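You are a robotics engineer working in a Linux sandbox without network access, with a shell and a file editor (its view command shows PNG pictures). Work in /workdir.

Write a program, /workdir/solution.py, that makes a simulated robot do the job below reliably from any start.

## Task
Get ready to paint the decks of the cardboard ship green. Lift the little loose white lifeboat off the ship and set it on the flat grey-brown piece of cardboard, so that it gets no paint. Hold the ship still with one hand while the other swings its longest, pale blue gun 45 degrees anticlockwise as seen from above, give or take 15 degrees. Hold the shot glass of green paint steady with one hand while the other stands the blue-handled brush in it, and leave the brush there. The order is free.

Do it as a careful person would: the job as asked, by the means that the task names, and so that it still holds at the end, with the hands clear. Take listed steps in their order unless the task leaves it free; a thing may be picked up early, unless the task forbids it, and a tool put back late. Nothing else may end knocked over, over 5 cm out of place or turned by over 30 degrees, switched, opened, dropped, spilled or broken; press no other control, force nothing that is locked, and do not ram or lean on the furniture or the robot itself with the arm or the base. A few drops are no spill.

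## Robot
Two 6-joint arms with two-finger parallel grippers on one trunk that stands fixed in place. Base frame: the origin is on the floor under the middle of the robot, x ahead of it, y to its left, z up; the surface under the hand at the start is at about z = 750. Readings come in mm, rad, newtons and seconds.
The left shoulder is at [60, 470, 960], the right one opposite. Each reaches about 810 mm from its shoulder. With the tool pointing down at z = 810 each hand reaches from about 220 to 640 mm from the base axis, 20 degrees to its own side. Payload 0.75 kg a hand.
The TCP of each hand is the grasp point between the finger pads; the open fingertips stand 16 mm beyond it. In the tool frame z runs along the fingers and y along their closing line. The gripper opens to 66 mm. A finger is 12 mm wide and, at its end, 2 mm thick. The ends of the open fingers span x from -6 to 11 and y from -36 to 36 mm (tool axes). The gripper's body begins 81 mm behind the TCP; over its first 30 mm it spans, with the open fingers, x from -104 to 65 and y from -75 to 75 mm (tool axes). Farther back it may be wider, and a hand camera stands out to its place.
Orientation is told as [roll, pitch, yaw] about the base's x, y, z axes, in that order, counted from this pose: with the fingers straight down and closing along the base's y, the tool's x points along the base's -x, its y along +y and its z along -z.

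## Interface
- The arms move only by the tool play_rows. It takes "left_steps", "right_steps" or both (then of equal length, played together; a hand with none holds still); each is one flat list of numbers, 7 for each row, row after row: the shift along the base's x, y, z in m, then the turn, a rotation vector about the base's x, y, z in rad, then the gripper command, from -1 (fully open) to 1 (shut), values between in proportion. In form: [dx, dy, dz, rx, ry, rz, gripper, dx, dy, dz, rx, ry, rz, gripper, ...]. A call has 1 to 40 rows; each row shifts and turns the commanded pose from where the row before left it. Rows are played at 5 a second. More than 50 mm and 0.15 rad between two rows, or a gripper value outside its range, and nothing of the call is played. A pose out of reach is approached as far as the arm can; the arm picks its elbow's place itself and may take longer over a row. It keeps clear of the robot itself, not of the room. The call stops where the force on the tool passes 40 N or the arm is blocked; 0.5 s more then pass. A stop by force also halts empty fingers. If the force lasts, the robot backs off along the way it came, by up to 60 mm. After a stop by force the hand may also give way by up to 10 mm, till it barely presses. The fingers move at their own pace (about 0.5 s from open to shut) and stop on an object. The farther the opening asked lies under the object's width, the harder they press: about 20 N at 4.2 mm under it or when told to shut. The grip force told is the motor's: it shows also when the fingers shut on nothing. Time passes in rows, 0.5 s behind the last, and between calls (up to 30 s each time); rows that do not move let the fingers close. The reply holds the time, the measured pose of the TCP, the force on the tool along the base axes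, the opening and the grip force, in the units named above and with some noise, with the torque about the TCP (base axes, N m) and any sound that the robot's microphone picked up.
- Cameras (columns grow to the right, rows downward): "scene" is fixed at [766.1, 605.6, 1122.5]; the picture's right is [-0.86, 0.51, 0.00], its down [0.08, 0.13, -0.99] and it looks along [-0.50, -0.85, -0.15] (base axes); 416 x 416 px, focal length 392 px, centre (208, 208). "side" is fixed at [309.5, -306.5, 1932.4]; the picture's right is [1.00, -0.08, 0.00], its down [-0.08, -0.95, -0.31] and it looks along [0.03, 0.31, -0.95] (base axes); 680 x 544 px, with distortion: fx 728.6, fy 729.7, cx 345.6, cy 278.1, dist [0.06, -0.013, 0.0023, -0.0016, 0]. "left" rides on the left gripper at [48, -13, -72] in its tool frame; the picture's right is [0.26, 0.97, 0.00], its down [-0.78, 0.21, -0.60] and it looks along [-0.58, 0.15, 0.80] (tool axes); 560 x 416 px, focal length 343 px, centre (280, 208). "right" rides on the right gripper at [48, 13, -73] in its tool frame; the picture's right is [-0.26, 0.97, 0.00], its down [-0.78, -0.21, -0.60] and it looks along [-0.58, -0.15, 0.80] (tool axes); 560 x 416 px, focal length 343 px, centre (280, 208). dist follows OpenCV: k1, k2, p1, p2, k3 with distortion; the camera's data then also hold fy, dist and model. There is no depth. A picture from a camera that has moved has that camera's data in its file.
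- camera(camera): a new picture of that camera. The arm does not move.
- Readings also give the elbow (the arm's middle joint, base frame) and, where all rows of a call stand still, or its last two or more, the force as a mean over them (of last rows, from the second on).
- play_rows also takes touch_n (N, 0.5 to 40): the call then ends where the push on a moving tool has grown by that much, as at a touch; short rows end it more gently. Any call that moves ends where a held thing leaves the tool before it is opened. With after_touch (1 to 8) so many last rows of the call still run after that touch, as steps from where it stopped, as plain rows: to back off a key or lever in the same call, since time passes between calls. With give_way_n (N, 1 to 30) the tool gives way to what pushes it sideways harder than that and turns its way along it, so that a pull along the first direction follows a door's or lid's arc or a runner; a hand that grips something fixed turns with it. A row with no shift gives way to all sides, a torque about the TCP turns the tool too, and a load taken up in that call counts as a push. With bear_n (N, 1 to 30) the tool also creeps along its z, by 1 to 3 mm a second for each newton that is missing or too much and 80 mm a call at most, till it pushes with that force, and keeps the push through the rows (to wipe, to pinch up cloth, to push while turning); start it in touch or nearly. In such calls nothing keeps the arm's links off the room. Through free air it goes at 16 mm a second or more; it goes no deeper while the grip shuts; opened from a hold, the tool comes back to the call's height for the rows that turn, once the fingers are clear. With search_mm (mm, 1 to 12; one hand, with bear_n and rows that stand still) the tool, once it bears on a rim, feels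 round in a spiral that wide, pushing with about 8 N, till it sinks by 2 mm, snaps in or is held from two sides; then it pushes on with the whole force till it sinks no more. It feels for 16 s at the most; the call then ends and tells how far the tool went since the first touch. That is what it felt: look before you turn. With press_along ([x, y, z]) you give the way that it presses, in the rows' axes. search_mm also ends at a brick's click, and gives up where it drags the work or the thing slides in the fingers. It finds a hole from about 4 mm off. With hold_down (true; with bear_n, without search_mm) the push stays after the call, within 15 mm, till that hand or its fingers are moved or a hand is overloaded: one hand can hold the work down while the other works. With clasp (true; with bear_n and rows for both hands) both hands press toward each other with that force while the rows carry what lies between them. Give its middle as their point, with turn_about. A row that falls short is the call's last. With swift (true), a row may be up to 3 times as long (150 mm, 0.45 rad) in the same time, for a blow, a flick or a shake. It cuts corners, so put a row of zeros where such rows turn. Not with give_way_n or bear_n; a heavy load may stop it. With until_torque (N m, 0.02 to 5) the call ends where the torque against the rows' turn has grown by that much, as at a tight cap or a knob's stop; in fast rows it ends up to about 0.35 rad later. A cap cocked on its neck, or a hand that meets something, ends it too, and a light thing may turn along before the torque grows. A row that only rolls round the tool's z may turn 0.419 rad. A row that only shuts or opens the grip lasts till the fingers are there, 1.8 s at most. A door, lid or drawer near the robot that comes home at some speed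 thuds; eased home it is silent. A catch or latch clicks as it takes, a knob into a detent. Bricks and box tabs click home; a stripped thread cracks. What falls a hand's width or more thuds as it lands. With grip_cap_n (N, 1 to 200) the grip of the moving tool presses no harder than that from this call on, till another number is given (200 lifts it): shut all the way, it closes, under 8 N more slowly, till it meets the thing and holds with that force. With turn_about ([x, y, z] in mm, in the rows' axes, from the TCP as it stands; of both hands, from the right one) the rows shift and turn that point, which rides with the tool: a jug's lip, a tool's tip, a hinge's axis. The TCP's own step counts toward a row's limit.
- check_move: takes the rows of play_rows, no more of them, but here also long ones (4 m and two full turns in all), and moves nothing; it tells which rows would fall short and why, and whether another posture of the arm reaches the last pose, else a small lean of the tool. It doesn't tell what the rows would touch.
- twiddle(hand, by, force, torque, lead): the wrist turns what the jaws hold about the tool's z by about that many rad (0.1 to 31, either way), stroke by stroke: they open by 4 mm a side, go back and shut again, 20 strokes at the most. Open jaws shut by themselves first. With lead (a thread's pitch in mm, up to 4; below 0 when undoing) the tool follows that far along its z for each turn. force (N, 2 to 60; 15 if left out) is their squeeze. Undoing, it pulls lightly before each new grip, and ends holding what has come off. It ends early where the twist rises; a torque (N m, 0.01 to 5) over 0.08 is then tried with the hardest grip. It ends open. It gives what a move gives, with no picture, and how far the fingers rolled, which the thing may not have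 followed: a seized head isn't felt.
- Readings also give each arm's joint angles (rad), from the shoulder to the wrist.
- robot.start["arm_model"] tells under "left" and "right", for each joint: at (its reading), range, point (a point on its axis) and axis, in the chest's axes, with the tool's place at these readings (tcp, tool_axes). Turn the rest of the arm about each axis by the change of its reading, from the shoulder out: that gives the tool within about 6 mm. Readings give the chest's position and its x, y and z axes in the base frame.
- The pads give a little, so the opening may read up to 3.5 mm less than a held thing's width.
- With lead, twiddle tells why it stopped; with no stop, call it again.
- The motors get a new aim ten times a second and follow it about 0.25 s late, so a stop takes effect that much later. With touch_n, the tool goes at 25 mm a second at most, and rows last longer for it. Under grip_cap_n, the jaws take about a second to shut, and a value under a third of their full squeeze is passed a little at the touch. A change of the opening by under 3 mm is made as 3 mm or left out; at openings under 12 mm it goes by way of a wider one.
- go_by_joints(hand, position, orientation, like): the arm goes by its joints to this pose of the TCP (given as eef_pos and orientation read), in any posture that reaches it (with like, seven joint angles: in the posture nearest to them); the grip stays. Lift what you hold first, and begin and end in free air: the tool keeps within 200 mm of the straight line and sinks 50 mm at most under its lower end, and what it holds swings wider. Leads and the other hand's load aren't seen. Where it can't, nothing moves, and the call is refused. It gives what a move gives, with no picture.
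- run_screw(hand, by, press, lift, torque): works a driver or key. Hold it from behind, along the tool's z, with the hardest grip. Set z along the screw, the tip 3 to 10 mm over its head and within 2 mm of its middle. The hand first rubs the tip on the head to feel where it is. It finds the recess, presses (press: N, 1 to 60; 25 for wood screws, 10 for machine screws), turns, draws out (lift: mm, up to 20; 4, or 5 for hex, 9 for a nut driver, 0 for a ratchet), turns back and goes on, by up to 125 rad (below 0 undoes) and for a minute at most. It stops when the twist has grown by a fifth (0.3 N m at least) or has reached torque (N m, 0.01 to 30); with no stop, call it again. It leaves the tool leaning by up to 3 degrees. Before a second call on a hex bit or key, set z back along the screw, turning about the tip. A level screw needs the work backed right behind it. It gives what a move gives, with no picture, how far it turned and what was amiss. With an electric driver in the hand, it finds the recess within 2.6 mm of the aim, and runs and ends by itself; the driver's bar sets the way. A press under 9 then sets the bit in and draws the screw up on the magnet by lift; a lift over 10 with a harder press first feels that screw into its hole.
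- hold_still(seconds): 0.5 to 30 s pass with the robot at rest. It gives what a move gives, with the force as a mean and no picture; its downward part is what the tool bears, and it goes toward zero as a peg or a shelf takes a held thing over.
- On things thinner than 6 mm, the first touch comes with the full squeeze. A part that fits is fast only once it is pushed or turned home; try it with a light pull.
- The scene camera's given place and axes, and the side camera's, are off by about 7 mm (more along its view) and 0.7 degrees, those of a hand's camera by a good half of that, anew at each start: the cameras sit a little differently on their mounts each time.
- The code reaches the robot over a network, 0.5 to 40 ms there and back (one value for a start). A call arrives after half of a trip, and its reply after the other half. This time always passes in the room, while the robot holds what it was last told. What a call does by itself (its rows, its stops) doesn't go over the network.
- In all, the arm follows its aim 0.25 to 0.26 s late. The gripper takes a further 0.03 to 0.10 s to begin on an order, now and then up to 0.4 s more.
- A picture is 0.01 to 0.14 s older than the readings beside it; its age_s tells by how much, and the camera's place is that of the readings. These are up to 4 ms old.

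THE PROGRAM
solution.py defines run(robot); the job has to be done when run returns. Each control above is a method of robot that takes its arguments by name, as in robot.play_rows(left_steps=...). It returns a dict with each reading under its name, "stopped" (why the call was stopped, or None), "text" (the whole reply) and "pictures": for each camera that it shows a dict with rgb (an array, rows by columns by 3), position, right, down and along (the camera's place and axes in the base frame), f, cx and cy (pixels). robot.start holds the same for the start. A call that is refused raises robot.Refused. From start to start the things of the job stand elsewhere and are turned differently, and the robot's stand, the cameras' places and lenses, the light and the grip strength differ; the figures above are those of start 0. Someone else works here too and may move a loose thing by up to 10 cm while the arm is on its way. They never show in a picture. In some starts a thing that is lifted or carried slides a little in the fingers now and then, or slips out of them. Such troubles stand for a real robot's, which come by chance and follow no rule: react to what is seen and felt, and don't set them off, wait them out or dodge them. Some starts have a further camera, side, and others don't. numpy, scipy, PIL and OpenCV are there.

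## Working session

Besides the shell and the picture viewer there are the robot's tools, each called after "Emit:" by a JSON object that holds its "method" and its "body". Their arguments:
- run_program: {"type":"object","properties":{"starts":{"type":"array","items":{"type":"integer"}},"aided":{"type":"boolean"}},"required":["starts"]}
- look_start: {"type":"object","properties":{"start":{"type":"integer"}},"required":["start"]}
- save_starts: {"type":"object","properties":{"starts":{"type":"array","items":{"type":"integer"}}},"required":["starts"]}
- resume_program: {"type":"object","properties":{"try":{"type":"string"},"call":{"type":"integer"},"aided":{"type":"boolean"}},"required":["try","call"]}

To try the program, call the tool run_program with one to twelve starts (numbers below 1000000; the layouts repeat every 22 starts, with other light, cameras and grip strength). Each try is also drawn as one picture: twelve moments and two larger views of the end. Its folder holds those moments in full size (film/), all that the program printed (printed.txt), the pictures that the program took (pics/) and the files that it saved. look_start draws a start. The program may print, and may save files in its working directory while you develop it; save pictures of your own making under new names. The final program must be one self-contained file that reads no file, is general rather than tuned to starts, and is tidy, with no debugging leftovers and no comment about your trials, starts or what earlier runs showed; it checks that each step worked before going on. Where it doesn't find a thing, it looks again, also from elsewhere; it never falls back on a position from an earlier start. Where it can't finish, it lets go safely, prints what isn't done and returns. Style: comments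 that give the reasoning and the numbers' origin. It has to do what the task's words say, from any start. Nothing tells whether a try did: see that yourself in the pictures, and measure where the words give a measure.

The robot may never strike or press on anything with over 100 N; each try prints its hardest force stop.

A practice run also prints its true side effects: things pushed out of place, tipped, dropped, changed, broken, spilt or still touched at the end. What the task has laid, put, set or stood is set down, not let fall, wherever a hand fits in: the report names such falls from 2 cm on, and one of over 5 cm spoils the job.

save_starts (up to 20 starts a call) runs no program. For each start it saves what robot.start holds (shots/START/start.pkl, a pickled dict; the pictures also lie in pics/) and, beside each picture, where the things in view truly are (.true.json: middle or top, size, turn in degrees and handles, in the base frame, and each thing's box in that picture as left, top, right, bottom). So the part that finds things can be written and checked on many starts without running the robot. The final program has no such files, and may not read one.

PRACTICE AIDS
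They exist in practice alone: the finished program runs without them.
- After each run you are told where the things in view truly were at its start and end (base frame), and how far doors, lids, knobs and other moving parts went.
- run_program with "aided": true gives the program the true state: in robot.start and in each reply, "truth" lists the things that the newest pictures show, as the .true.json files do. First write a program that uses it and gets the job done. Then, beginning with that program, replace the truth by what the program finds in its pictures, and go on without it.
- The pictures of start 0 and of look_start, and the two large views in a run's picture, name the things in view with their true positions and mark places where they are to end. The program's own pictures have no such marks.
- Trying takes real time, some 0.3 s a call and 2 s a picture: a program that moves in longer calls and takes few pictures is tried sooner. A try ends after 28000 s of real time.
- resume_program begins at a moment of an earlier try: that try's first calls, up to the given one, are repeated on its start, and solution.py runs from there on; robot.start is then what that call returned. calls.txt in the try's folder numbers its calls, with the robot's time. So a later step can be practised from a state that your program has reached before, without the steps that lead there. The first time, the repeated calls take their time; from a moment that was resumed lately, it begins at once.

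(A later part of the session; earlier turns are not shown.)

```bash
cd /workdir; cat src/f_search.py
```

```text
# --------------------------------------------------------------------------------------
# Looking for the things.
# --------------------------------------------------------------------------------------

# Where the right hand looks from at first, mirrored for the left: place, then azimuth, tilt
# and roll in degrees. All are well over the mast, and each joint turns between them.
SURVEY = [((290, -230, 1030), 70, -12, 0), ((330, -190, 1010), 50, 5, -40),
          ((400, -260, 1020), 100, 12, 10), ((330, -50, 1015), 5, 10, 20),
          ((260, -90, 1040), 60, -15, 50), ((350, -340, 1050), 20, -8, -20)]
# The part of the table in front of both arms: its middle and half its size.
FIELD, FIELD_REACH = (430, -60), (290, 340)
MOVED = (120, 120)  # someone may move a thing by 10 cm
# The point of each thing to look at, and from how far all that is needed of it is in the picture.
SIGHTS = {"ship": ((-70, 0, 70), 170), "tower": ((-70, 0, 70), 170), "gun": (barrel(45), 150),
          "lifeboat": ((0, 0, 0), 140), "panel": ((0, 0, 0), 170), "brush": ((60, 0, 0), 190),
          "glass": ((0, 0, 25), 150)}


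def every(step, whole=360):
    """Headings in steps of so many degrees."""
    return np.arange(0, whole, step) * DEG


class Eyes:
    """Keeps the room up to date. Each finder takes views, a centre and a reach, and gives the
    thing's pose or None. The least fits lie about midway between those of the thing in a poor
    view and those of the best other spot on the table."""

    def __init__(self, arms, calibration, room):
        self.arms, self.calibration, self.room = arms, calibration, room
        self.last = None  # the newest view
        self.finders = {"ship": self.ship, "tower": self.tower, "gun": self.gun,
                        "lifeboat": self.lifeboat, "panel": self.panel,
                        "brush": self.brush, "glass": self.glass}

    def on_table(self, place):
        return np.array([place[0], place[1], self.calibration.table])

    def ship(self, views, centre, reach):
        near, near_fit = self.room.get("ship"), 0
        if near:
            # Seen end on, it fits nearly as well a few mm ahead or astern; the toll keeps it put.
            near, near_fit = SHIP_EDGES.fit(views, near, (6, 6, 0), 3 * DEG, 2, toll=0.02)
        if near_fit < 0.55:
            reach = np.add(reach, 150)  # the centre may be that of a part at either end
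            pose, rough = SHIP_COLOURS.spot(views, self.on_table(centre), reach, every(4), 4)
            pose, fit = SHIP_EDGES.fit(views, pose, (12, 12, 0), 5 * DEG, 3)
            if rough > 0.6 and fit > max(0.42, near_fit + 0.15):
                return pose
        return near if near_fit > 0.3 else None

    def tower(self, views, centre, reach):
        """From close astern it hides the rest. Its pose is the ship's, shifted sideways to fit."""
        pose, fit = TOWER_EDGES.fit(views, self.room["ship"], (0, 6, 0), 0, 1)
        return pose if fit > 0.6 else self.note("ship", views)

    def gun(self, views, centre, reach):
        # From ahead, few of the ship's edges show; a barrel that fits vouches for its last place.
        ship = self.ship(views, centre, reach) or self.room.get("ship")
        if ship:
            pivot = Pose(ship.to_base(GUN_PIVOT), ship.R)
            pose, _ = BARREL.fit(views, pivot, (0, 0, 0), 100 * DEG, 2)
            pose, fit = BARREL.fit(views, pose, (0, 3, 0), 0, 1)
            if fit > 0.3:
                self.room["ship"] = ship
                return pose

    def boat_places(self, views, centre, reach):
        """Where the lifeboat may lie: on the aft deck, on the panel, or fallen on the table. Each
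        place is given by the views that show some of it, its middle and half its size."""
        def shows(view, point):  # unhidden, and from so near that the boat would be 50 pixels long
            return (view.sees(point) and np.linalg.norm(view.camera.p - point) < 300
                    and self.room.clearance(rod(view.camera.p, point, 0, 30)) > 0)

        def place(middle, half_x, half_y):
            points = middle.to_base([(x, 0, 10) for x in (-half_x, 0, half_x)])
            near = [view for view in views if any(shows(view, point) for point in points)]
            return near, middle, (half_x, half_y, 0)

        near, *_ = place(self.room["ship"].carry(AFT_DECK), 36, 20)
        if near and self.note("ship", views):  # the deck is where these views show it
            yield place(self.room["ship"].carry(AFT_DECK), 36, 20)
        if "panel" in self.room:
            yield place(self.room["panel"].shifted(PANEL * UP), 66, 40)
        spot, _ = BOAT_COLOURS.spot(views, self.on_table(centre), reach, every(10, 180), 2)
        yield place(spot, 6, 6)

    def lifeboat(self, views, centre, reach):
        for near, middle, extent in self.boat_places(views, centre, reach):
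            pose, rough = BOAT_HULL.fit(near, middle, extent, np.pi, 2)
            ways = (pose.carry(standing(0, 0, 0, yaw)) for yaw in (0, np.pi))  # its ends are alike
            pose, fit = BOAT_EDGES.best_fit(near, ways, (5, 4, 0), 12 * DEG, 1)
            # Only its top is white, so this also tells that it lies upright.
            top = pose.to_base(BOAT_WHITE)
            white = [sample(view.shade("white"), view.pixels(top)) > 0.5 for view in near]
            if (rough + fit) / 2 > 0.53 and np.mean(white) > 0.5:
                return pose

    def panel(self, views, centre, reach):
        pose, fit = PANEL_COLOURS.spot(views, self.on_table(centre), reach, every(5, 180), 3)
        if "panel" in self.room:
            # A view of only a part fits many places; the last one stands unless it fits worse.
            last = self.room["panel"]
            near, near_fit = PANEL_COLOURS.spot(views, last.p, (5, 5), [heading(last)], 3)
            if near_fit > fit - 0.05:
                pose, fit = near, near_fit
        return pose if fit > 0.22 else None

    def brush(self, views, centre, reach):
        last = self.room.get("brush")
        if last and last.p[2] > self.calibration.table + 20:  # once lifted, it may be in the glass
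            glass = standing(*self.room["glass"].p, heading(last) + np.pi)
            pose, fit = LEANING_HANDLE.fit(views, glass, (6, 6, 0), np.pi, 2, toll=0.001)
            if fit > 0.5:
                return pose.carry(LEANING)
        spot, _ = BRUSH_COLOURS.spot(views, self.on_table(centre), reach, every(2), 2)
        # By its colour, the paint in the glass may pass for the bristles: try the last place too.
        guesses = (standing(*self.on_table(guess.p) + BRUSH_AXIS * UP, heading(guess))
                   for guess in filter(None, (spot, last)))
        pose, fit = BRUSH_RODS.best_fit(views, guesses, (6, 4, 0), 2 * DEG, 1)
        # Unless the bristles are seen, the handle alone may be taken the wrong way round.
        if fit > 0.35 and BRISTLES.fit(views, pose)[1] > 0.3:
            return pose

    def glass(self, views, centre, reach):
        pose, rough = GLASS_COLOURS.spot(views, self.on_table(centre), reach, [0], 2)
        pose, fit = GLASS_EDGES.fit(views, pose, (8, 8, 0), 0, 1)
        return pose if rough > 0.3 and fit > 0.4 else None

    def brush_turn(self, arm):
        """The angle by which the brush has turned between the right hand's pads, to 3 degrees.
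        The camera sits some 13 mm beside their middle plane, so the handle's line in its picture
        tells it."""
        view, mount = self.look(arm), self.calibration.mount(arm.hand)
        rows = np.arange(3, 115)  # these show the handle behind the fingertips
        blue = (view.shade("blue")[rows] > 0.5).astype(np.uint8)
        _, blots = cv2.connectedComponents(blue)
        handle = blots == 1 + np.bincount(blots.ravel(), minlength=2)[1:].argmax()
        if handle.any(1).mean() < 0.9:
            raise Trouble("the brush's handle is not seen between the fingers")
        rows, handle = rows[handle.any(1)], handle[handle.any(1)]
        # The edge away from the camera tells the most. The colour's border there shifts with the
        # light; the straight line of steepest change near it does not.
        nudges = np.array(list(itertools.product(np.arange(-6, 6.1, 0.2), repeat=2)))
        lines = np.polyval(np.polyfit(rows, handle.argmax(1), 1), rows)
        lines = lines + np.linspace(*nudges.T, len(rows), axis=1)
        slope = np.linalg.norm(cv2.Sobel(blur(view.rgb.astype(np.float32), 0.7), -1, 1, 0), axis=2)
        edge = lines[sample(slope, np.dstack(np.broadcast_arrays(lines, rows))).sum(1).argmax()]
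        rays = np.c_[(np.c_[edge, rows][[0, -1]] - view.centre) / view.focal, [1, 1]] @ mount.R.T
        back, front = arm.held.to_own(mount.p - rays * mount.p[1] / rays[:, 1:2])
        # The handle's taper of 1.15 degrees counts the more, the flatter that plane is seen.
        slant = np.linalg.norm(unit(np.cross(*rays))[::2])
        return azimuth_of(front - back) + 1.15 * DEG / slant

    def brush_shift(self, arm):
        """How far the brush lies off its place in the hand, as the other hand's camera sees it."""
        view, brush = self.look(arm.other), arm.pose.carry(arm.held)
        along, ferrule = brush.R[:, 0], brush.to_base(FERRULE)
        across = unit(np.cross(view.camera.p - ferrule, along))
        frame = Pose(ferrule, np.c_[along, across, np.cross(along, across)])
        found, fit = FERRULE_RODS.fit([view], frame, (18, 12, 0), 15 * DEG, 1.5, toll=0.005)
        if fit < 0.22:
            raise Trouble("the brush is not seen to enter the glass")
        return (found.p - ferrule) @ arm.pose.R

    def tour(self, arm, round_):
        """Brings the hand to each of the survey's viewpoints; each round has other ones."""
        for (x, y, z), azimuth, tilt, roll in SURVEY:
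            place = np.array([x, arm.side * (y + 10) - 10, z + 15 * round_])
            angles = np.array([arm.side * (azimuth - 12 * round_), tilt, arm.side * roll])
            arm.travel(Pose(place, aim(*angles * DEG)))
            yield

    def survey(self):
        """Calibrates both arms and finds what stands on the table."""
        views, names = [], ("ship", "gun", "panel", "brush", "glass")
        for round_ in range(3):
            for arm in self.arms:
                arm.other.park()
                views += [arm.picture() for _ in self.tour(arm, round_)]
            self.arms[-1].park()
            self.calibration.start(views)
            self.room["table"] = standing(0, 0, self.calibration.table, 0)
            # A good calibration leaves the fingertips about 1 mm in doubt.
            sound = all(self.calibration.uncertainty(arm.hand, arm.joints) < 3 for arm in self.arms)
            if sound and all([self.note(name, views, FIELD, FIELD_REACH) for name in names]):
                return
        if not sound or "ship" not in self.room:
            raise Trouble("the cameras don't show the table and the ship well enough")

    def note(self, name, views, centre=None, reach=MOVED):
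        """Seeks a thing in these views, near its last place unless told otherwise."""
        pose = self.finders[name](views, self.room[name].p if centre is None else centre, reach)
        if pose:
            self.room[name] = pose
        return pose

    def look(self, arm):
        """A view from where the hand is. It also tells more exactly where that is."""
        view = self.last = arm.picture()
        self.calibration.add(view)
        arm.bias = self.calibration.tool_in(view).p - arm.chain.pose(arm.joints).p
        return view

    def viewpoints(self, arm, point, distance):
        """Poses that have a point about this far ahead of the fingers, in the free part of the
        picture: one from each of three sides, as far as there is room."""
        for farther, aside in ((1, 15), (1.4, -15), (1.2, 50)):
            ahead = np.array([-0.35, 0, 1]) * farther * distance
            azimuths = arm.bearing(point) + arm.side * (aside + np.array([0, 20, -20, 40])) * DEG
            poses = (pose_with(ahead, point, aim(azimuth, tilt * DEG))
                     for azimuth in azimuths for tilt in (20, 35, 5, 45))
            with contextlib.suppress(Trouble):
                yield best_of(poses, lambda pose: arm.leeway([pose], margin=TRANSIT), "to look")

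    def search(self, name, arm, *elsewhere):
        """Looks round a thing's last place and any others given, then over the whole field."""
        views, (point, distance) = [], SIGHTS[name]
        for place in filter(None, [self.room.get(name), *elsewhere]):
            for pose in self.viewpoints(arm, place.to_base(point), distance):
                arm.travel(pose)
                views.append(self.look(arm))
                if self.note(name, views[-1:], place.p):
                    return self.room[name]
                if len(views) > 1 and self.note(name, views, place.p, (250, 250)):
                    return self.room[name]
        views += [self.look(arm) for _ in self.tour(arm, 0)]
        if not self.note(name, views, FIELD, FIELD_REACH):
            raise Trouble(f"the {name} is not to be seen")
        return self.room[name]
```

```bash
cd /workdir; cat src/g_job.py
```

```text
# --------------------------------------------------------------------------------------
# The job. Wherever several poses are listed, the first one with room for the hand is taken.
# --------------------------------------------------------------------------------------

STANDOFF = 35.0  # the last look is from this far: near, but the fingers are still clear
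# Grip forces (N): enough to hold but not to dent cardboard, and the full squeeze.
GENTLE, FIRM = 10.0, 200.0
# What the fingers read when they hold each thing: its width (16, 38 to 45, 22, 7 and 42 mm),
# less up to 3.5 mm that the pads give.
WIDTHS = {"lifeboat": (8, 20), "lifeboat's ends": (34, 49), "ship": (16, 28), "brush": (3, 10),
          "glass": (35, 45)}


def low_grasp(point, axes, height):
    """The pose whose fingertips are centred over a point, their low corners this far above it."""
    pose = pose_with(TIP, point, axes)
    corners = pose.to_base(FINGER_OUTLINE[1:3])
    return pose.shifted((point[2] + height - corners[:, 2].min()) * UP)


def straight_in(pose):
    """A way in along the fingers: where the hand takes its last look, and where it ends."""
    return backed(pose, STANDOFF), pose


def stands(brush):
    """Whether the brush was found, and with its bristles down."""
    return brush is not None and brush.R[2, 0] < -0.5


def worked(action, *arguments):
    try:
        action(*arguments)
    except Trouble as trouble:
        print("Trouble:", trouble)
        return False
    return True


class Job:
    """The right hand carries things and holds the ship, whose stern lies on its side; the left
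    hand swings the gun and holds the glass."""

    def __init__(self, robot):
        calibration = Calibration({hand: Chain(robot.start, hand) for hand in ("right", "left")})
        self.room = Room(table=standing(0, 0, TABLE, 0), stand=standing(0, 0, TABLE, 0))
        self.arms = self.right, self.left = [Arm(robot, hand, calibration, self.room)
                                             for hand in calibration.chains]
        self.right.other, self.left.other = self.left, self.right
        self.eyes = Eyes(self.arms, calibration, self.room)
        self.gun_goal = None

    def close_in(self, arm, name, plan, gap):
        """Brings the fingers round a thing, on the way in that plan gives for where it is. The
        thing may have been moved meanwhile, so the hand looks again from close by."""
        for _ in range(5):
            lookout, pose = plan()
            arm.set_gap(FULL_GAP)
            arm.travel(backed(lookout, STANDOFF))
            arm.line(lookout, step=6)
            seen = self.eyes.note(name, [self.eyes.look(arm)])
            if seen:
                start, end = plan()
                distance, angle = end.apart(pose)
                if distance < 8 and angle < 8 * DEG:  # so much can be made good on the way in
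                    arm.set_gap(gap)
                    arm.approach(end, start)
                    return
            arm.line(backed(lookout, STANDOFF))
            if not seen:
                self.eyes.search(name, arm)
        raise Trouble(f"the {name} is never where it was seen before")

    def room_for(self, arm, way, gap, without=()):
        """The leeway of close_in on this way in. Farther out the hand is less exact."""
        lookout, pose = way
        return min(arm.leeway([pose, pose.toward(lookout, 0.5)], gap, without),
                   arm.leeway([lookout], FULL_GAP, without, 5),
                   arm.leeway([backed(lookout, STANDOFF)], FULL_GAP, without, 15))

    def shut_on(self, arm, name, force):
        arm.relax()
        arm.set_gap(0, grip_cap_n=force)
        self.check_hold(arm, name)

    def check_hold(self, arm, name):
        if not WIDTHS[name][0] < arm.gap < WIDTHS[name][1]:
            raise Trouble(f"the {arm.hand} fingers are {arm.gap:.0f} mm apart, not on the {name}")

    def release(self, arm, gap):
        arm.set_gap(gap)
        arm.unload()
        arm.line(backed(arm.pose, 2 * STANDOFF), step=6)

    # ---- The lifeboat ----

    BOAT_GAP = 28.0  # 6 mm to spare on each side, and narrow enough to fit beside the ship's rail
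    BOAT_LIFT = 17.0  # over the rail (6 mm), with 10 mm for the arm's sag

    def boat_grasp(self):
        """Across the boat, the fingers leaning toward the bow so that the hand clears the mast.
        They end 2 mm over the deck: a push there would tip the ship on its feet."""
        arm, boat = self.right, self.room["lifeboat"]
        along = heading(boat)
        along += np.pi * (np.cos(along - arm.bearing(boat.p) - 30 * DEG) < 0)
        poses = (low_grasp(boat.p + shift * level(along), aim(along + flip, tilt * DEG), 2)
                 for flip in (0, np.pi) for shift in (0, -6, 6, -12, 12)
                 for tilt in (25, 35, 15, 45, 0))
        return best_of(map(straight_in, poses), lambda way: self.room_for(arm, way, self.BOAT_GAP),
                       "to grasp the lifeboat")

    def ends_grasp(self):
        """By bow and stern, which stand out most near the boat's top. The fingers come from the
        top's side as far as there is room: so much less remains for the wrist to roll it."""
        arm, boat = self.right, self.room["lifeboat"]
        ends, ground = boat.to_base([0, 0, 8.5]), under(boat.to_base(BOAT_CORNERS))[2]
        leans = [aim(heading(boat) + side * DEG, tilt * DEG)
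                 for side in (90, -90) for tilt in range(-18, 19, 6)]
        leans.sort(key=lambda axes: tuple(np.round(boat.R[:, 2] @ axes, 2)[::-2]))

        def way(axes):  # the fingertips pass through the ends' line till they are over the ground
            height = low_grasp(ground * UP, axes, 1.2).to_base(TIP)[2]
            return straight_in(backed(pose_with(TIP, ends, axes), (ends[2] - height) / axes[2, 2]))

        return best_of(map(way, leans), lambda way: self.room_for(arm, way, FULL_GAP),
                       "to right the lifeboat")

    def boat_place(self, gap):
        """The hand's pose with the boat on the panel, as near its middle as there is room for, and
        as near upright as the hand can lean before its bracket or camera nears the table."""
        arm, panel, tool = self.right, self.room["panel"], self.right.pose
        azimuth = azimuth_of(tool.R[:, 1]) - 90 * DEG + arm.bearing(panel.p) - arm.bearing(tool.p)
        tilt = np.clip(np.arctan2(*-arm.held.R[::2, 2]), -40 * DEG, 50 * DEG)
        spots = sorted(itertools.product((0, 20, -20, 35, -35), (0, 12, -12)), key=np.linalg.norm)

        def poses():
            for turns in ((0, -15, 15, -30, 30, -45, 45), range(60, 301, 15)):
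                for spot, more in itertools.product(spots, turns):
                    axes = aim(azimuth + more * DEG, tilt)
                    foot = under(arm.held.to_base(BOAT_CORNERS) @ axes.T)
                    yield Pose(panel.to_base([*spot, PANEL + 1]) - foot, axes)

        def leeway(pose):
            in_and_out = [pose.shifted(20 * UP), pose, backed(pose, 2 * STANDOFF)]
            return arm.leeway(in_and_out, gap, ["table"], 12)

        return best_of(poses(), leeway, "to set the lifeboat down")

    def lift_boat(self):
        """Clear of what it lies on; first astern, if it lies under the small guns."""
        arm, grasp, astern = self.right, self.right.pose, -self.room["ship"].R[:, 0]

        def leeway(shift):
            return arm.leeway([grasp.shifted(shift * astern + self.BOAT_LIFT * UP)], margin=6)

        shift = best_of(range(0, 41, 10), leeway, "to lift the lifeboat")
        if shift:
            arm.line(grasp.shifted(shift * astern + 4 * UP), step=4)
        arm.line(grasp.shifted(shift * astern + self.BOAT_LIFT * UP), step=4)

    def carry_low(self, end):
        """Sideways off the ship, then down and on close over the table, round what is in the way:
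        whatever happens, the boat has not far to fall."""
        arm, start = self.right, self.right.pose
        onward, margin = azimuth_of(end.p - start.p), min(12, arm.clearance(arm.joints) - 1)

        def routes():
            for rise, distance, veer in itertools.product(
                    (0, 60), (0, 90, 130, 180), (0, 30, -30, 60, -60, 90)):
                out = start.shifted(distance * level(onward + veer * DEG))
                down = out.shifted((end.p[2] + rise - out.p[2]) * UP)
                yield [start, out, down, end.shifted(rise * UP), end]

        def leeway(route):
            poses = [pose for a, b in zip(route, route[1:]) for pose in between(a, b, 20)]
            return arm.leeway(poses, margin=margin)

        route = best_of(routes(), leeway, "to carry the lifeboat")
        for a, b in zip(route, route[1:]):
            if max(a.apart(b)) > 0.01:
                arm.line(b, step=14)

    def boat_is_on_panel(self):
        """The boat is too small for the survey, so it is sought from close by where it may be."""
        deck = self.room["ship"].carry(AFT_DECK)
        boat = self.eyes.search("lifeboat", self.right, deck, self.room["panel"])
        if boat.p[2] > self.room["table"].p[2] + DECK / 2 or not upright(boat):
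            return False
        panel = self.eyes.note("panel", [self.eyes.last]) or self.eyes.search("panel", self.right)
        ends = panel.to_own(boat.to_base([(-22, 0, 0), (22, 0, 0)]))
        return (np.abs(ends[:, :2]) < [67, 37]).all()  # 8 mm inside the panel's edges

    def carry_boat(self, grasp, part, gap, carry):
        arm = self.right
        self.close_in(arm, "lifeboat", grasp, gap)
        self.shut_on(arm, part, GENTLE)
        arm.load("lifeboat")
        place = self.boat_place(gap)
        self.lift_boat()
        carry(place.shifted(20 * UP))
        self.check_hold(arm, part)
        arm.approach(place)
        self.release(arm, gap)
        arm.set_gap(FULL_GAP)

    def move_lifeboat(self):
        """A boat that has slipped out of the fingers may have tipped over. Rolled back by over 31
        degrees from its side, or 60 from its top, it settles on the next face by its own weight."""
        if "panel" not in self.room:
            self.eyes.search("panel", self.right)
        if self.boat_is_on_panel():
            return
        if upright(self.room["lifeboat"]):
            self.carry_boat(self.boat_grasp, "lifeboat", self.BOAT_GAP, self.carry_low)
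        else:
            self.carry_boat(self.ends_grasp, "lifeboat's ends", FULL_GAP, self.right.travel)
        if not self.boat_is_on_panel():
            raise Trouble("the lifeboat is not seen to lie upright within the cardboard's edges")

    # ---- The gun ----

    TOWER_GAP = 44.0  # the tower is 22 mm wide
    BARREL_GAPS = 26.0, 13.0  # to go round the barrel, and to push it without squeezing it

    def gun_angle(self):
        return wrap(heading(self.room["gun"]) - heading(self.room["ship"]))

    def tower_grasp(self):
        """From astern round the tower, between the bridge (105 mm up) and the platform (147)."""
        arm, tower = self.right, self.room["tower"]
        poses = (pose_with(np.array([2, 0, 5]), tower.to_base([-11, 1.5, 125]),
                           aim(heading(tower) - skew * DEG, tilt * DEG))
                 for skew in (0, 4, 8) for tilt in (65, 60, 70))
        return best_of(map(straight_in, poses), lambda way: self.room_for(arm, way, self.TOWER_GAP),
                       "to hold the ship")

    def straddle(self, angle, axes):
        """The pose with the barrel, were it turned on by an angle, 10 mm deep between the fingers
        and 20 mm from its muzzle. Only the axes' roll changes, to keep the fingers along it."""
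        gun, ahead = self.room["gun"].carry(standing(0, 0, 0, angle)), axes[:, 2]
        across = unit(np.cross(gun.R @ (barrel(1) - barrel(0)), ahead))
        across *= np.sign(across @ axes[:, 1])
        rolled = np.c_[np.cross(across, ahead), across, ahead]
        return pose_with(TIP - [0, 0, 10], gun.to_base(barrel(55)), rolled)

    def push_barrel(self):
        """The fingers lead the barrel round its arc loosely, so they can't strain its pivot."""
        arm, (wide, narrow) = self.left, self.BARREL_GAPS
        angle = self.gun_goal - self.gun_angle()
        facing = heading(self.room["gun"]) + angle / 2 + np.pi

        def leeway(axes):
            ways = (straight_in(self.straddle(share * angle, axes)) for share in (0, 0.5, 1))
            return min(self.room_for(arm, way, wide, ["gun"]) for way in ways)

        axes = best_of((aim(facing + more * DEG, tilt * DEG) for more in (0, 10, 20, 30, 40)
                        for tilt in (35, 45, 52)), leeway, "to swing the gun")
        self.close_in(arm, "gun", lambda: straight_in(self.straddle(0, axes)), wide)
        arm.set_gap(narrow)
        angle = self.gun_goal - self.gun_angle()
        play = np.sign(angle) * 3 * DEG  # the barrel lags by that much between the fingers
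        arc = [self.straddle(part, axes) for part in np.linspace(0, angle + play, 14)[1:]]
        try:
            arm.follow([arm.posture(pose) for pose in arc], learn=0.7)
        finally:
            self.room["gun"] = self.room["gun"].carry(standing(0, 0, 0, angle))
        self.release(arm, wide)
        arm.set_gap(FULL_GAP)

    def swing_gun(self):
        if self.gun_goal is None:
            if "gun" not in self.room:
                self.eyes.search("gun", self.left)
            self.gun_goal = self.gun_angle() + 45 * DEG
        self.room["tower"] = self.eyes.search("ship", self.right)
        self.close_in(self.right, "tower", self.tower_grasp, self.TOWER_GAP)
        self.shut_on(self.right, "ship", GENTLE)
        for _ in range(3):
            self.push_barrel()
            self.eyes.search("gun", self.left)
            off = abs(self.gun_goal - self.gun_angle())
            if off < 7 * DEG:  # half of what is allowed
                self.release(self.right, self.TOWER_GAP)
                return
        raise Trouble(f"the gun is still {off / DEG:.0f} degrees off")

    # ---- The brush ----

    BRUSH_GAP = 30.0  # 11 mm to spare on each side
    BRUSH_FREE = 44.0  # wide enough to leave the leaning brush without touching it

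    def brush_grasp(self):
        """Like a pen, near its balance point: the fingers lean toward the bristles. They end just
        over the table, so as to reach below the round handle's middle."""
        arm, brush = self.right, self.room["brush"]

        def leeway(way):
            return self.room_for(arm, way, self.BRUSH_GAP, ["brush"])

        points = (brush.to_base([along, 0, -BRUSH_AXIS]) for along in (10, -10, 30, -35, 45, -60))
        poses = (low_grasp(point, aim(heading(brush), tilt * DEG), 0.8)
                 for point in points for tilt in (25, 32, 18, 10, 0))
        return best_of(map(straight_in, poses), leeway, "to grasp the brush")

    def glass_grasp(self, azimuth, tilt):
        """From the side, so that the mouth stays free. The last look is a steeper one: from the
        rim's own height there is no telling how far away the glass is."""
        middle = self.room["glass"].to_base([0, 0, 34])
        return (pose_with(np.array([-5, 0, 55]), middle, aim(azimuth, 32 * DEG)),
                pose_with(np.array([3, 0, 4]), middle, aim(azimuth, tilt)))

    def dip_poses(self, spin, toward):
        """The right hand's poses with the brush over the glass (50 mm high), upright in it, and
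        leaning nearly as it will rest, its tip just over the glass's thick bottom."""
        upright = np.c_[-UP, np.cross(level(spin), -UP), level(spin)]
        held, poses = self.right.held, []
        for back, height, lean in ((0, 72, 0), (0, 30, 0), (6, 12, 26 * DEG)):
            axes = turn(lean * np.cross(UP, level(toward))) @ upright @ held.R.T
            tip = self.room["glass"].p - back * level(toward) + height * UP
            poses.append(pose_with(held.to_base(BRUSH_TIP), tip, axes))
        return poses

    def dip_plan(self):
        """Directions for both hands that leave them the most room. The brush is to lean along
        the fingers' closing line, so that it follows a finger onto the rim as they open."""
        right, left, glass = self.right, self.left, self.room["glass"]
        apart = ["glass", "table", "other arm"]
        holds = []
        for more, tilt in itertools.product(range(-60, 61, 15), (64, 56)):
            direction = left.bearing(glass.p) + more * DEG, tilt * DEG
            lookout, pose = self.glass_grasp(*direction)
            in_and_out = [lookout, lookout.toward(pose, 0.5), pose, backed(pose, 2 * STANDOFF)]
            spare = left.leeway(in_and_out, FULL_GAP, apart)
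            if spare > 0:
                holds.append((spare, direction, left.spheres(left.solve(pose), FULL_GAP)))
        best, most = None, 0
        for spin, side in itertools.product(every(10), (0, np.pi)):
            poses = self.dip_poses(spin, spin + side)
            spare = right.leeway(poses + [backed(poses[-1], 2 * STANDOFF)], self.BRUSH_FREE, apart)
            if spare > most:
                spheres = np.concatenate([right.spheres(right.solve(pose), self.BRUSH_FREE)
                                          for pose in poses])
                # The brush's tip itself is meant to come between the left hand's fingers.
                spheres = spheres[np.linalg.norm(spheres[:, :3] - glass.p, axis=1) > 100]
                for hold_spare, direction, hold in holds:
                    least = min(spare, hold_spare, gap_between(spheres, hold))
                    if least > most:
                        best, most = ((spin, spin + side), direction), least
        if best is None:
            raise Trouble("there is no room to stand the brush in the glass")
        return best

    def pick_up_brush(self):
        arm = self.right
        self.close_in(arm, "brush", self.brush_grasp, self.BRUSH_GAP)
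        self.shut_on(arm, "brush", FIRM)
        arm.load("brush")
        # The pads have drawn it into their middle plane. It is round, so its z may as well be
        # their closing line.
        along, across = unit(arm.held.R[:, 0] * [1, 0, 1]), [0, 1, 0]
        arm.held = Pose(arm.held.p * [1, 0, 1], np.c_[along, np.cross(across, along), across])
        arm.line(arm.pose.shifted(60 * UP), step=6)
        self.check_hold(arm, "brush")

    def hold_glass(self, direction):
        arm = self.left
        self.close_in(arm, "glass", lambda: self.glass_grasp(*direction), FULL_GAP)
        self.shut_on(arm, "glass", GENTLE)
        # The fingers have drawn the glass midway between them.
        glass, across = self.room["glass"], arm.pose.R[:, 1] * [1, 1, 0]
        self.room["glass"] = glass.shifted(across * (across @ (arm.pose.p - glass.p)))

    def insert_brush(self, dip):
        """Leans the brush in the glass. It may have slid on the way: the hand's own camera shows
        a turn, and the other hand's shows how deep it is."""
        arm = self.right
        arm.travel(self.dip_poses(*dip)[0].shifted(30 * UP))
        self.check_hold(arm, "brush")
        angle = self.eyes.brush_turn(arm)
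        if abs(angle) > 5 * DEG:  # less may be an error of measurement, and still hits the mouth
            pads = arm.held.to_own(TIP) * [1, 0, 0]
            arm.held = arm.held.carry(pose_with(pads, pads, about_z(angle)))
        over, inside, _ = self.dip_poses(*dip)
        arm.line(over, step=6)
        arm.approach(inside, over)
        arm.held = arm.held.shifted(self.eyes.brush_shift(arm))
        arm.approach(self.dip_poses(*dip)[-1])

    def stand_brush(self):
        right, left = self.right, self.left
        left.park()
        if "glass" not in self.room:
            self.eyes.search("glass", right)
        if stands(self.eyes.search("brush", right)):
            return
        self.pick_up_brush()
        dip, direction = self.dip_plan()
        self.hold_glass(direction)
        self.insert_brush(dip)
        for gap in (14, 20, 27, 35):  # by steps, so that it sinks against the rim without a knock
            right.set_gap(gap)
        self.release(right, self.BRUSH_FREE)
        right.set_gap(FULL_GAP)
        self.release(left, FULL_GAP)
        if not stands(self.eyes.note("brush", [self.eyes.look(arm) for arm in self.arms])):
            raise Trouble("the brush is not seen to stand in the glass")

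    # ---- All of it ----

    def let_go(self, arm):
        """After trouble: lays back what the hand still carries, opens it and withdraws it."""
        if arm.cargo and arm.gap > WIDTHS[arm.cargo][0]:
            arm.retrace()
        arm.unload()
        if arm.grip > -1 or arm.clearance(arm.joints) < 10:
            self.release(arm, min(arm.gap + 20, FULL_GAP))
        arm.set_gap(FULL_GAP)

    def attempt(self, step, times):
        """Whether the step worked at one of so many goes."""
        for _ in range(times):
            if worked(step):
                return True
            for arm in self.arms:
                if not worked(self.let_go, arm):  # the cargo may slip out on its way back
                    worked(self.let_go, arm)
        return False

    def work(self):
        """Returns what is not done. The lifeboat goes first, as it lies where the hand holds the
        ship from; the brush comes last, as it then stands high and is easily knocked."""
        steps = {"the lifeboat is not on the cardboard": self.move_lifeboat,
                 "the gun is not swung by 45 degrees": self.swing_gun,
                 "the brush does not stand in the glass": self.stand_brush}
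        if self.attempt(self.eyes.survey, 2):
            steps = {what: step for what, step in steps.items() if not self.attempt(step, 4)}
        for arm in self.arms:
            self.attempt(arm.park, 2)
        return list(steps)


def run(robot):
    undone = Job(robot).work()
    print("Not done: " + "; ".join(undone) + "." if undone else "All steps are done and checked.")
```

```bash
cd /workdir; cat dev/r1.py; echo ------; cat dev/r5b.py; echo ------; cat dev/hooks.py; echo -----; cat dev/r2.py; echo; echo ----; cat dev/ed.py
```

```text
real_run = run
def run(robot):
    install(robot)
    try: real_run(robot)
    except Exception: print(traceback.format_exc()[-900:])
    finally: dump(robot)
------
# ---- tip the boat on purpose and take pictures of it ----
import random
SIDE = np.arctan2(10, 3.2); OFF = {}
def true_boat():
    for e in TRACE[::-1]:
        if 'lifeboat' in e['truth']: return e['truth']['lifeboat']
def by_truth(self):
    t = true_boat(); b = self.room['lifeboat']
    if t is None: return
    if not OFF: OFF['p'] = b.to_base([0, 0, 5]) - t['centre']; OFF['yaw'] = wrap(2 * (heading(b) - t['yaw'] * DEG)) / 2; return
    d = (t['centre'] + OFF['p'] - b.to_base([0, 0, 5])); a = wrap(2 * (t['yaw'] * DEG + OFF['yaw'] - heading(b))) / 2
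    if np.abs(d).max() > 4 or abs(a) > 5 * DEG:
        print('truth differs', d, round(a / DEG))
        self.room['lifeboat'] = pose_with(np.array([0, 0, 5]), b.to_base([0, 0, 5]) + d * [1, 1, 0], about_z(a) @ b.R)
def settle(self, z):
    boat = self.room['lifeboat']; roll = np.arctan2(boat.R[2, 1], boat.R[2, 2]); a = abs(roll) / DEG
    r = 0 if a < 41 else np.sign(roll) * SIDE if a < 120 else np.pi
    u = under(boat.to_base(BOAT_CORNERS)); print('released at roll', round(roll / DEG), 'true z', (true_boat() or {}).get('centre'))
    low = BOAT_CORNERS[[1, 5, 7, 11]]; low = low[boat.to_base(low)[:, 2].argmin()]
    new = standing(u[0], u[1], z, heading(boat)).carry(lying(r))
    self.room['lifeboat'] = new.shifted((boat.to_base(low) - new.to_base(low)) * [1, 1, 0]); by_truth(self)
def blind(self, f, *a):
    note = self.eyes.note
    def seen(name, views, *a):
        by_truth(self); LOG[-1]['boat'] = tuple(self.room['lifeboat']); return self.room['lifeboat']
    self.eyes.note = seen
    try: f(*a)
    finally: self.eyes.note = note
def roll_over(self, where, want):
    """Rolls the boat to about this angle, by dead reckoning, and sets it down at a place."""
    arm = self.right; boat = self.room['lifeboat']; r0 = np.arctan2(boat.R[2, 1], boat.R[2, 2])
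    opts = [(side, tilt, T) for side in (90, -90) for tilt in range(-30, 31, 6) for T in (48, -40, 0, 12, -12, 24)]; random.shuffle(opts)
    def final(o): return abs(wrap(r0 + np.sign(o[0]) * (o[2] - o[1]) * DEG)) / DEG
    opts.sort(key=lambda o: (round(abs(final(o) - want) / 12), abs(o[2]) > 30))
    def way(o):
        boat = self.room['lifeboat']; axes = aim(heading(boat) + o[0] * DEG, o[1] * DEG)
        ends, ground = boat.to_base([0, 0, 8.5]), under(boat.to_base(BOAT_CORNERS))[2]
        height = low_grasp(ground * UP, axes, 1.2).to_base(TIP)[2]
        return straight_in(backed(pose_with(TIP, ends, axes), (ends[2] - height) / axes[2, 2]))
    best = best_of(opts, lambda o: self.room_for(arm, way(o), FULL_GAP), 'to tip'); print('tip', best, round(final(best)))
    blind(self, self.close_in, arm, 'lifeboat', lambda: way(best), FULL_GAP)
    self.shut_on(arm, "lifeboat's ends", GENTLE)
    arm.load('lifeboat')
    def poses():
        for _ in range(300):
            axes = aim(random.uniform(0, 7), best[2] * DEG)
            yield Pose(where.to_base([random.uniform(-45, 45), random.uniform(-22, 22), PANEL + 1]) - under(arm.held.to_base(BOAT_CORNERS) @ axes.T), axes)
    def leeway(p):
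        up = pose_with(TIP, p.to_base(TIP) + 3 * UP, aim(azimuth_of(p.R[:, 1]) - np.pi / 2, 0))
        return arm.leeway([p.shifted(20 * UP), p, backed(p, 70), up], FULL_GAP, ['table'], 8)
    place = best_of(poses(), leeway, 'to put')
    self.lift_boat(); arm.travel(place.shifted(20 * UP))
    self.check_hold(arm, "lifeboat's ends")
    arm.approach(place)
    self.release(arm, FULL_GAP); settle(self, where.p[2] + PANEL)
def right_blind(self):
    blind(self, self.carry_boat, self.ends_grasp, "lifeboat's ends", FULL_GAP, self.right.travel)
    settle(self, self.room['panel'].p[2] + PANEL)
def pictures(self):
    arm = self.right
    for pose in self.eyes.viewpoints(arm, self.room['lifeboat'].p, 140):
        arm.travel(pose); self.eyes.look(arm); by_truth(self); LOG[-1]['boat'] = tuple(self.room['lifeboat']); LOG[-1]['far'] = 1
def free_spot(self):
    for _ in range(500):
        p, q = self.room['panel'].p, self.room['ship'].to_base(AFT_DECK.p)
        s = p + random.uniform(0.2, 0.9) * (q - p) + np.array([random.uniform(-80, 80), random.uniform(-80, 80), 0]); s[2] = self.eyes.calibration.table - PANEL
        if self.room.clearance(np.array([[*s, 0]]) + [0, 0, 20, 0], ['table']) > 70 and np.linalg.norm(s - p) > 140: return standing(*s, 0)
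    return self.room['panel']
def work(self):
    self.eyes.survey()
    self.move_lifeboat(); by_truth(self)
    spots = [self.room['panel'], free_spot(self)]; random.shuffle(spots)
    for spot, want in zip(spots + spots[::-1], (72, 72, 150, 180)):
        roll_over(self, spot, want); pictures(self)
    for _ in range(3):
        if upright(self.room['lifeboat']): break
        right_blind(self); pictures(self)
    self.right.park()
    return []
Job.work = work
------


# ---- dev hooks ----
import pickle, time, traceback
LOG = []; TRACE = []; OUT = open('dev.txt', 'w')
import builtins
def print(*a, **k):
    builtins.print(*a, **k, file=OUT); OUT.flush()
    if not str(a[0]).startswith(' '): builtins.print(*a, **k)
def install(robot):
    np.set_printoptions(precision=1, suppress=True, linewidth=200)
    pic = Arm.picture
    def picture(self):
        v = pic(self)
        LOG.append(dict(tag='s' if not self.calibration.mounts else str(len(LOG)), hand=v.hand, pic=dict(rgb=v.rgb, f=v.focal, cx=280., cy=208., position=v.told.p, right=v.told.R[:, 0], down=v.told.R[:, 1], along=v.told.R[:, 2]), joints=v.joints, gap=v.gap, room={k: tuple(p) for k, p in self.room.items()}))
        return v
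    Arm.picture = picture
    rd = Arm.read
    def read(self, reply):
        rd(self, reply)
        TRACE.append(dict(n=len(LOG), t=reply['time'], hand=self.hand, reading=self.reading, gap=self.gap, stopped=reply.get('stopped'), load=self.cargo, sag=getattr(self, 'sag', None), sound=[(k, reply[k]) for k in reply if 'sound' in k], truth={t['name']: t for t in reply.get('truth', []) if t['name'] in ('lifeboat', 'flat paint brush', 'shot glass of paint', 'cardboard test panel', 'cardboard ship')}))
    Arm.read = read
    FITS = []
    for cls, name in ((Lines, 'fit'), (Colours, 'spot')):
        def wrapit(f, name):
            def g(self, *a, **k):
                r = f(self, *a, **k); FITS.append(f'{name[0]}{r[1]:.2f}'); return r
            return g
        setattr(cls, name, wrapit(getattr(cls, name), name))
    note = Eyes.note
    def note2(self, name, views, *a, **k):
        old = self.room.get(name)
        r = note(self, name, views, *a, **k)
        if len(views) < 6 or not r: print(f' {len(LOG)-1}:{name}', *FITS, 'NONE' if not r else (r.p.round() if not old else f'd{old.to_own(r.p)[:2]} {wrap(heading(r)-heading(old))/DEG:.0f}'))
        FITS.clear()
        return r
    Eyes.note = note2
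    for nm in ('brush_turn', 'brush_shift'):
        def wr(f, nm):
            def g(self, *a):
                r = f(self, *a); print(f' {len(LOG)-1}:{nm}', *FITS, r if r is None or nm != 'brush_turn' else round(r / DEG, 1)); FITS.clear(); return r
            return g
        setattr(Eyes, nm, wr(getattr(Eyes, nm), nm))
    ms = Arm.miss
    def miss(self, pose):
        r = ms(self, pose); FITS2.append(round(float(r), 1)); return r
    Arm.miss = miss; FITS2 = []
    app = Arm.approach
    def app2(self, pose, *a, **k):
        app(self, pose, *a, **k); print(' approach', self.hand, self.pose.to_base(TIP) - pose.to_base(TIP), 'bias', self.bias, 'legs', *FITS2); FITS2.clear()
    Arm.approach = app2
    ch = Job.check_hold
    def ch2(self, arm, name):
        print(' hold', name, arm.gap); ch(self, arm, name)
    Job.check_hold = ch2
def dump(robot):
    st = {k: v for k, v in robot.start.items() if k != 'pictures'}
    pickle.dump(dict(log=LOG, start=st, trace=TRACE), open('log.pkl', 'wb'))
-----
# ---- simulated slips and stops ----
import random
_play = Arm.play
SLIP = {'lifeboat': random.choice([0, 1, 1, 2, 2, 3, 4, 5, 6]), 'brush': random.choice([1, 2, 3, 4, 5, 6, 7, 9, 11, 14])}
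STOP = 1.0
def play(self, commands, **o):
    if self.cargo and SLIP[self.cargo] is not None and len(commands) > 1:
        SLIP[self.cargo] -= 1
        if SLIP[self.cargo] < 0:
            SLIP[self.cargo] = None
            k = max(1, len(commands) // 2)
            if random.random() < STOP:
                print('Stop', self.cargo, self.pose.p)
                _play(self, commands[:k] + commands[k - 1:k])
                raise Trouble('simulated stop')
            print('Slip', self.cargo, self.pose.p)
            self.grip = 1 - 2 * (self.gap + 8) / FULL_GAP
            _play(self, commands[:k] + commands[k - 1:k] * 2)
            self.grip = 1.0
            _play(self, [self.command] * 5)
            raise Trouble('simulated slip')
    _play(self, commands, **o)
Arm.play = play

----
def sub(f,a,b):
    s=open(f).read(); assert s.count(a)==1,(f,a,s.count(a)); open(f,'w').write(s.replace(a,b))
def between(f,a,b,new):
    s=open(f).read(); i=s.index(a); j=s.index(b,i) if b else len(s); open(f,'w').write(s[:i]+new+s[j:])
GE,B,C,R,A,F,G=('/workdir/src/'+n+'.py' for n in ('a_geometry','b_views','c_things','d_room','e_arm','f_search','g_job'))
```

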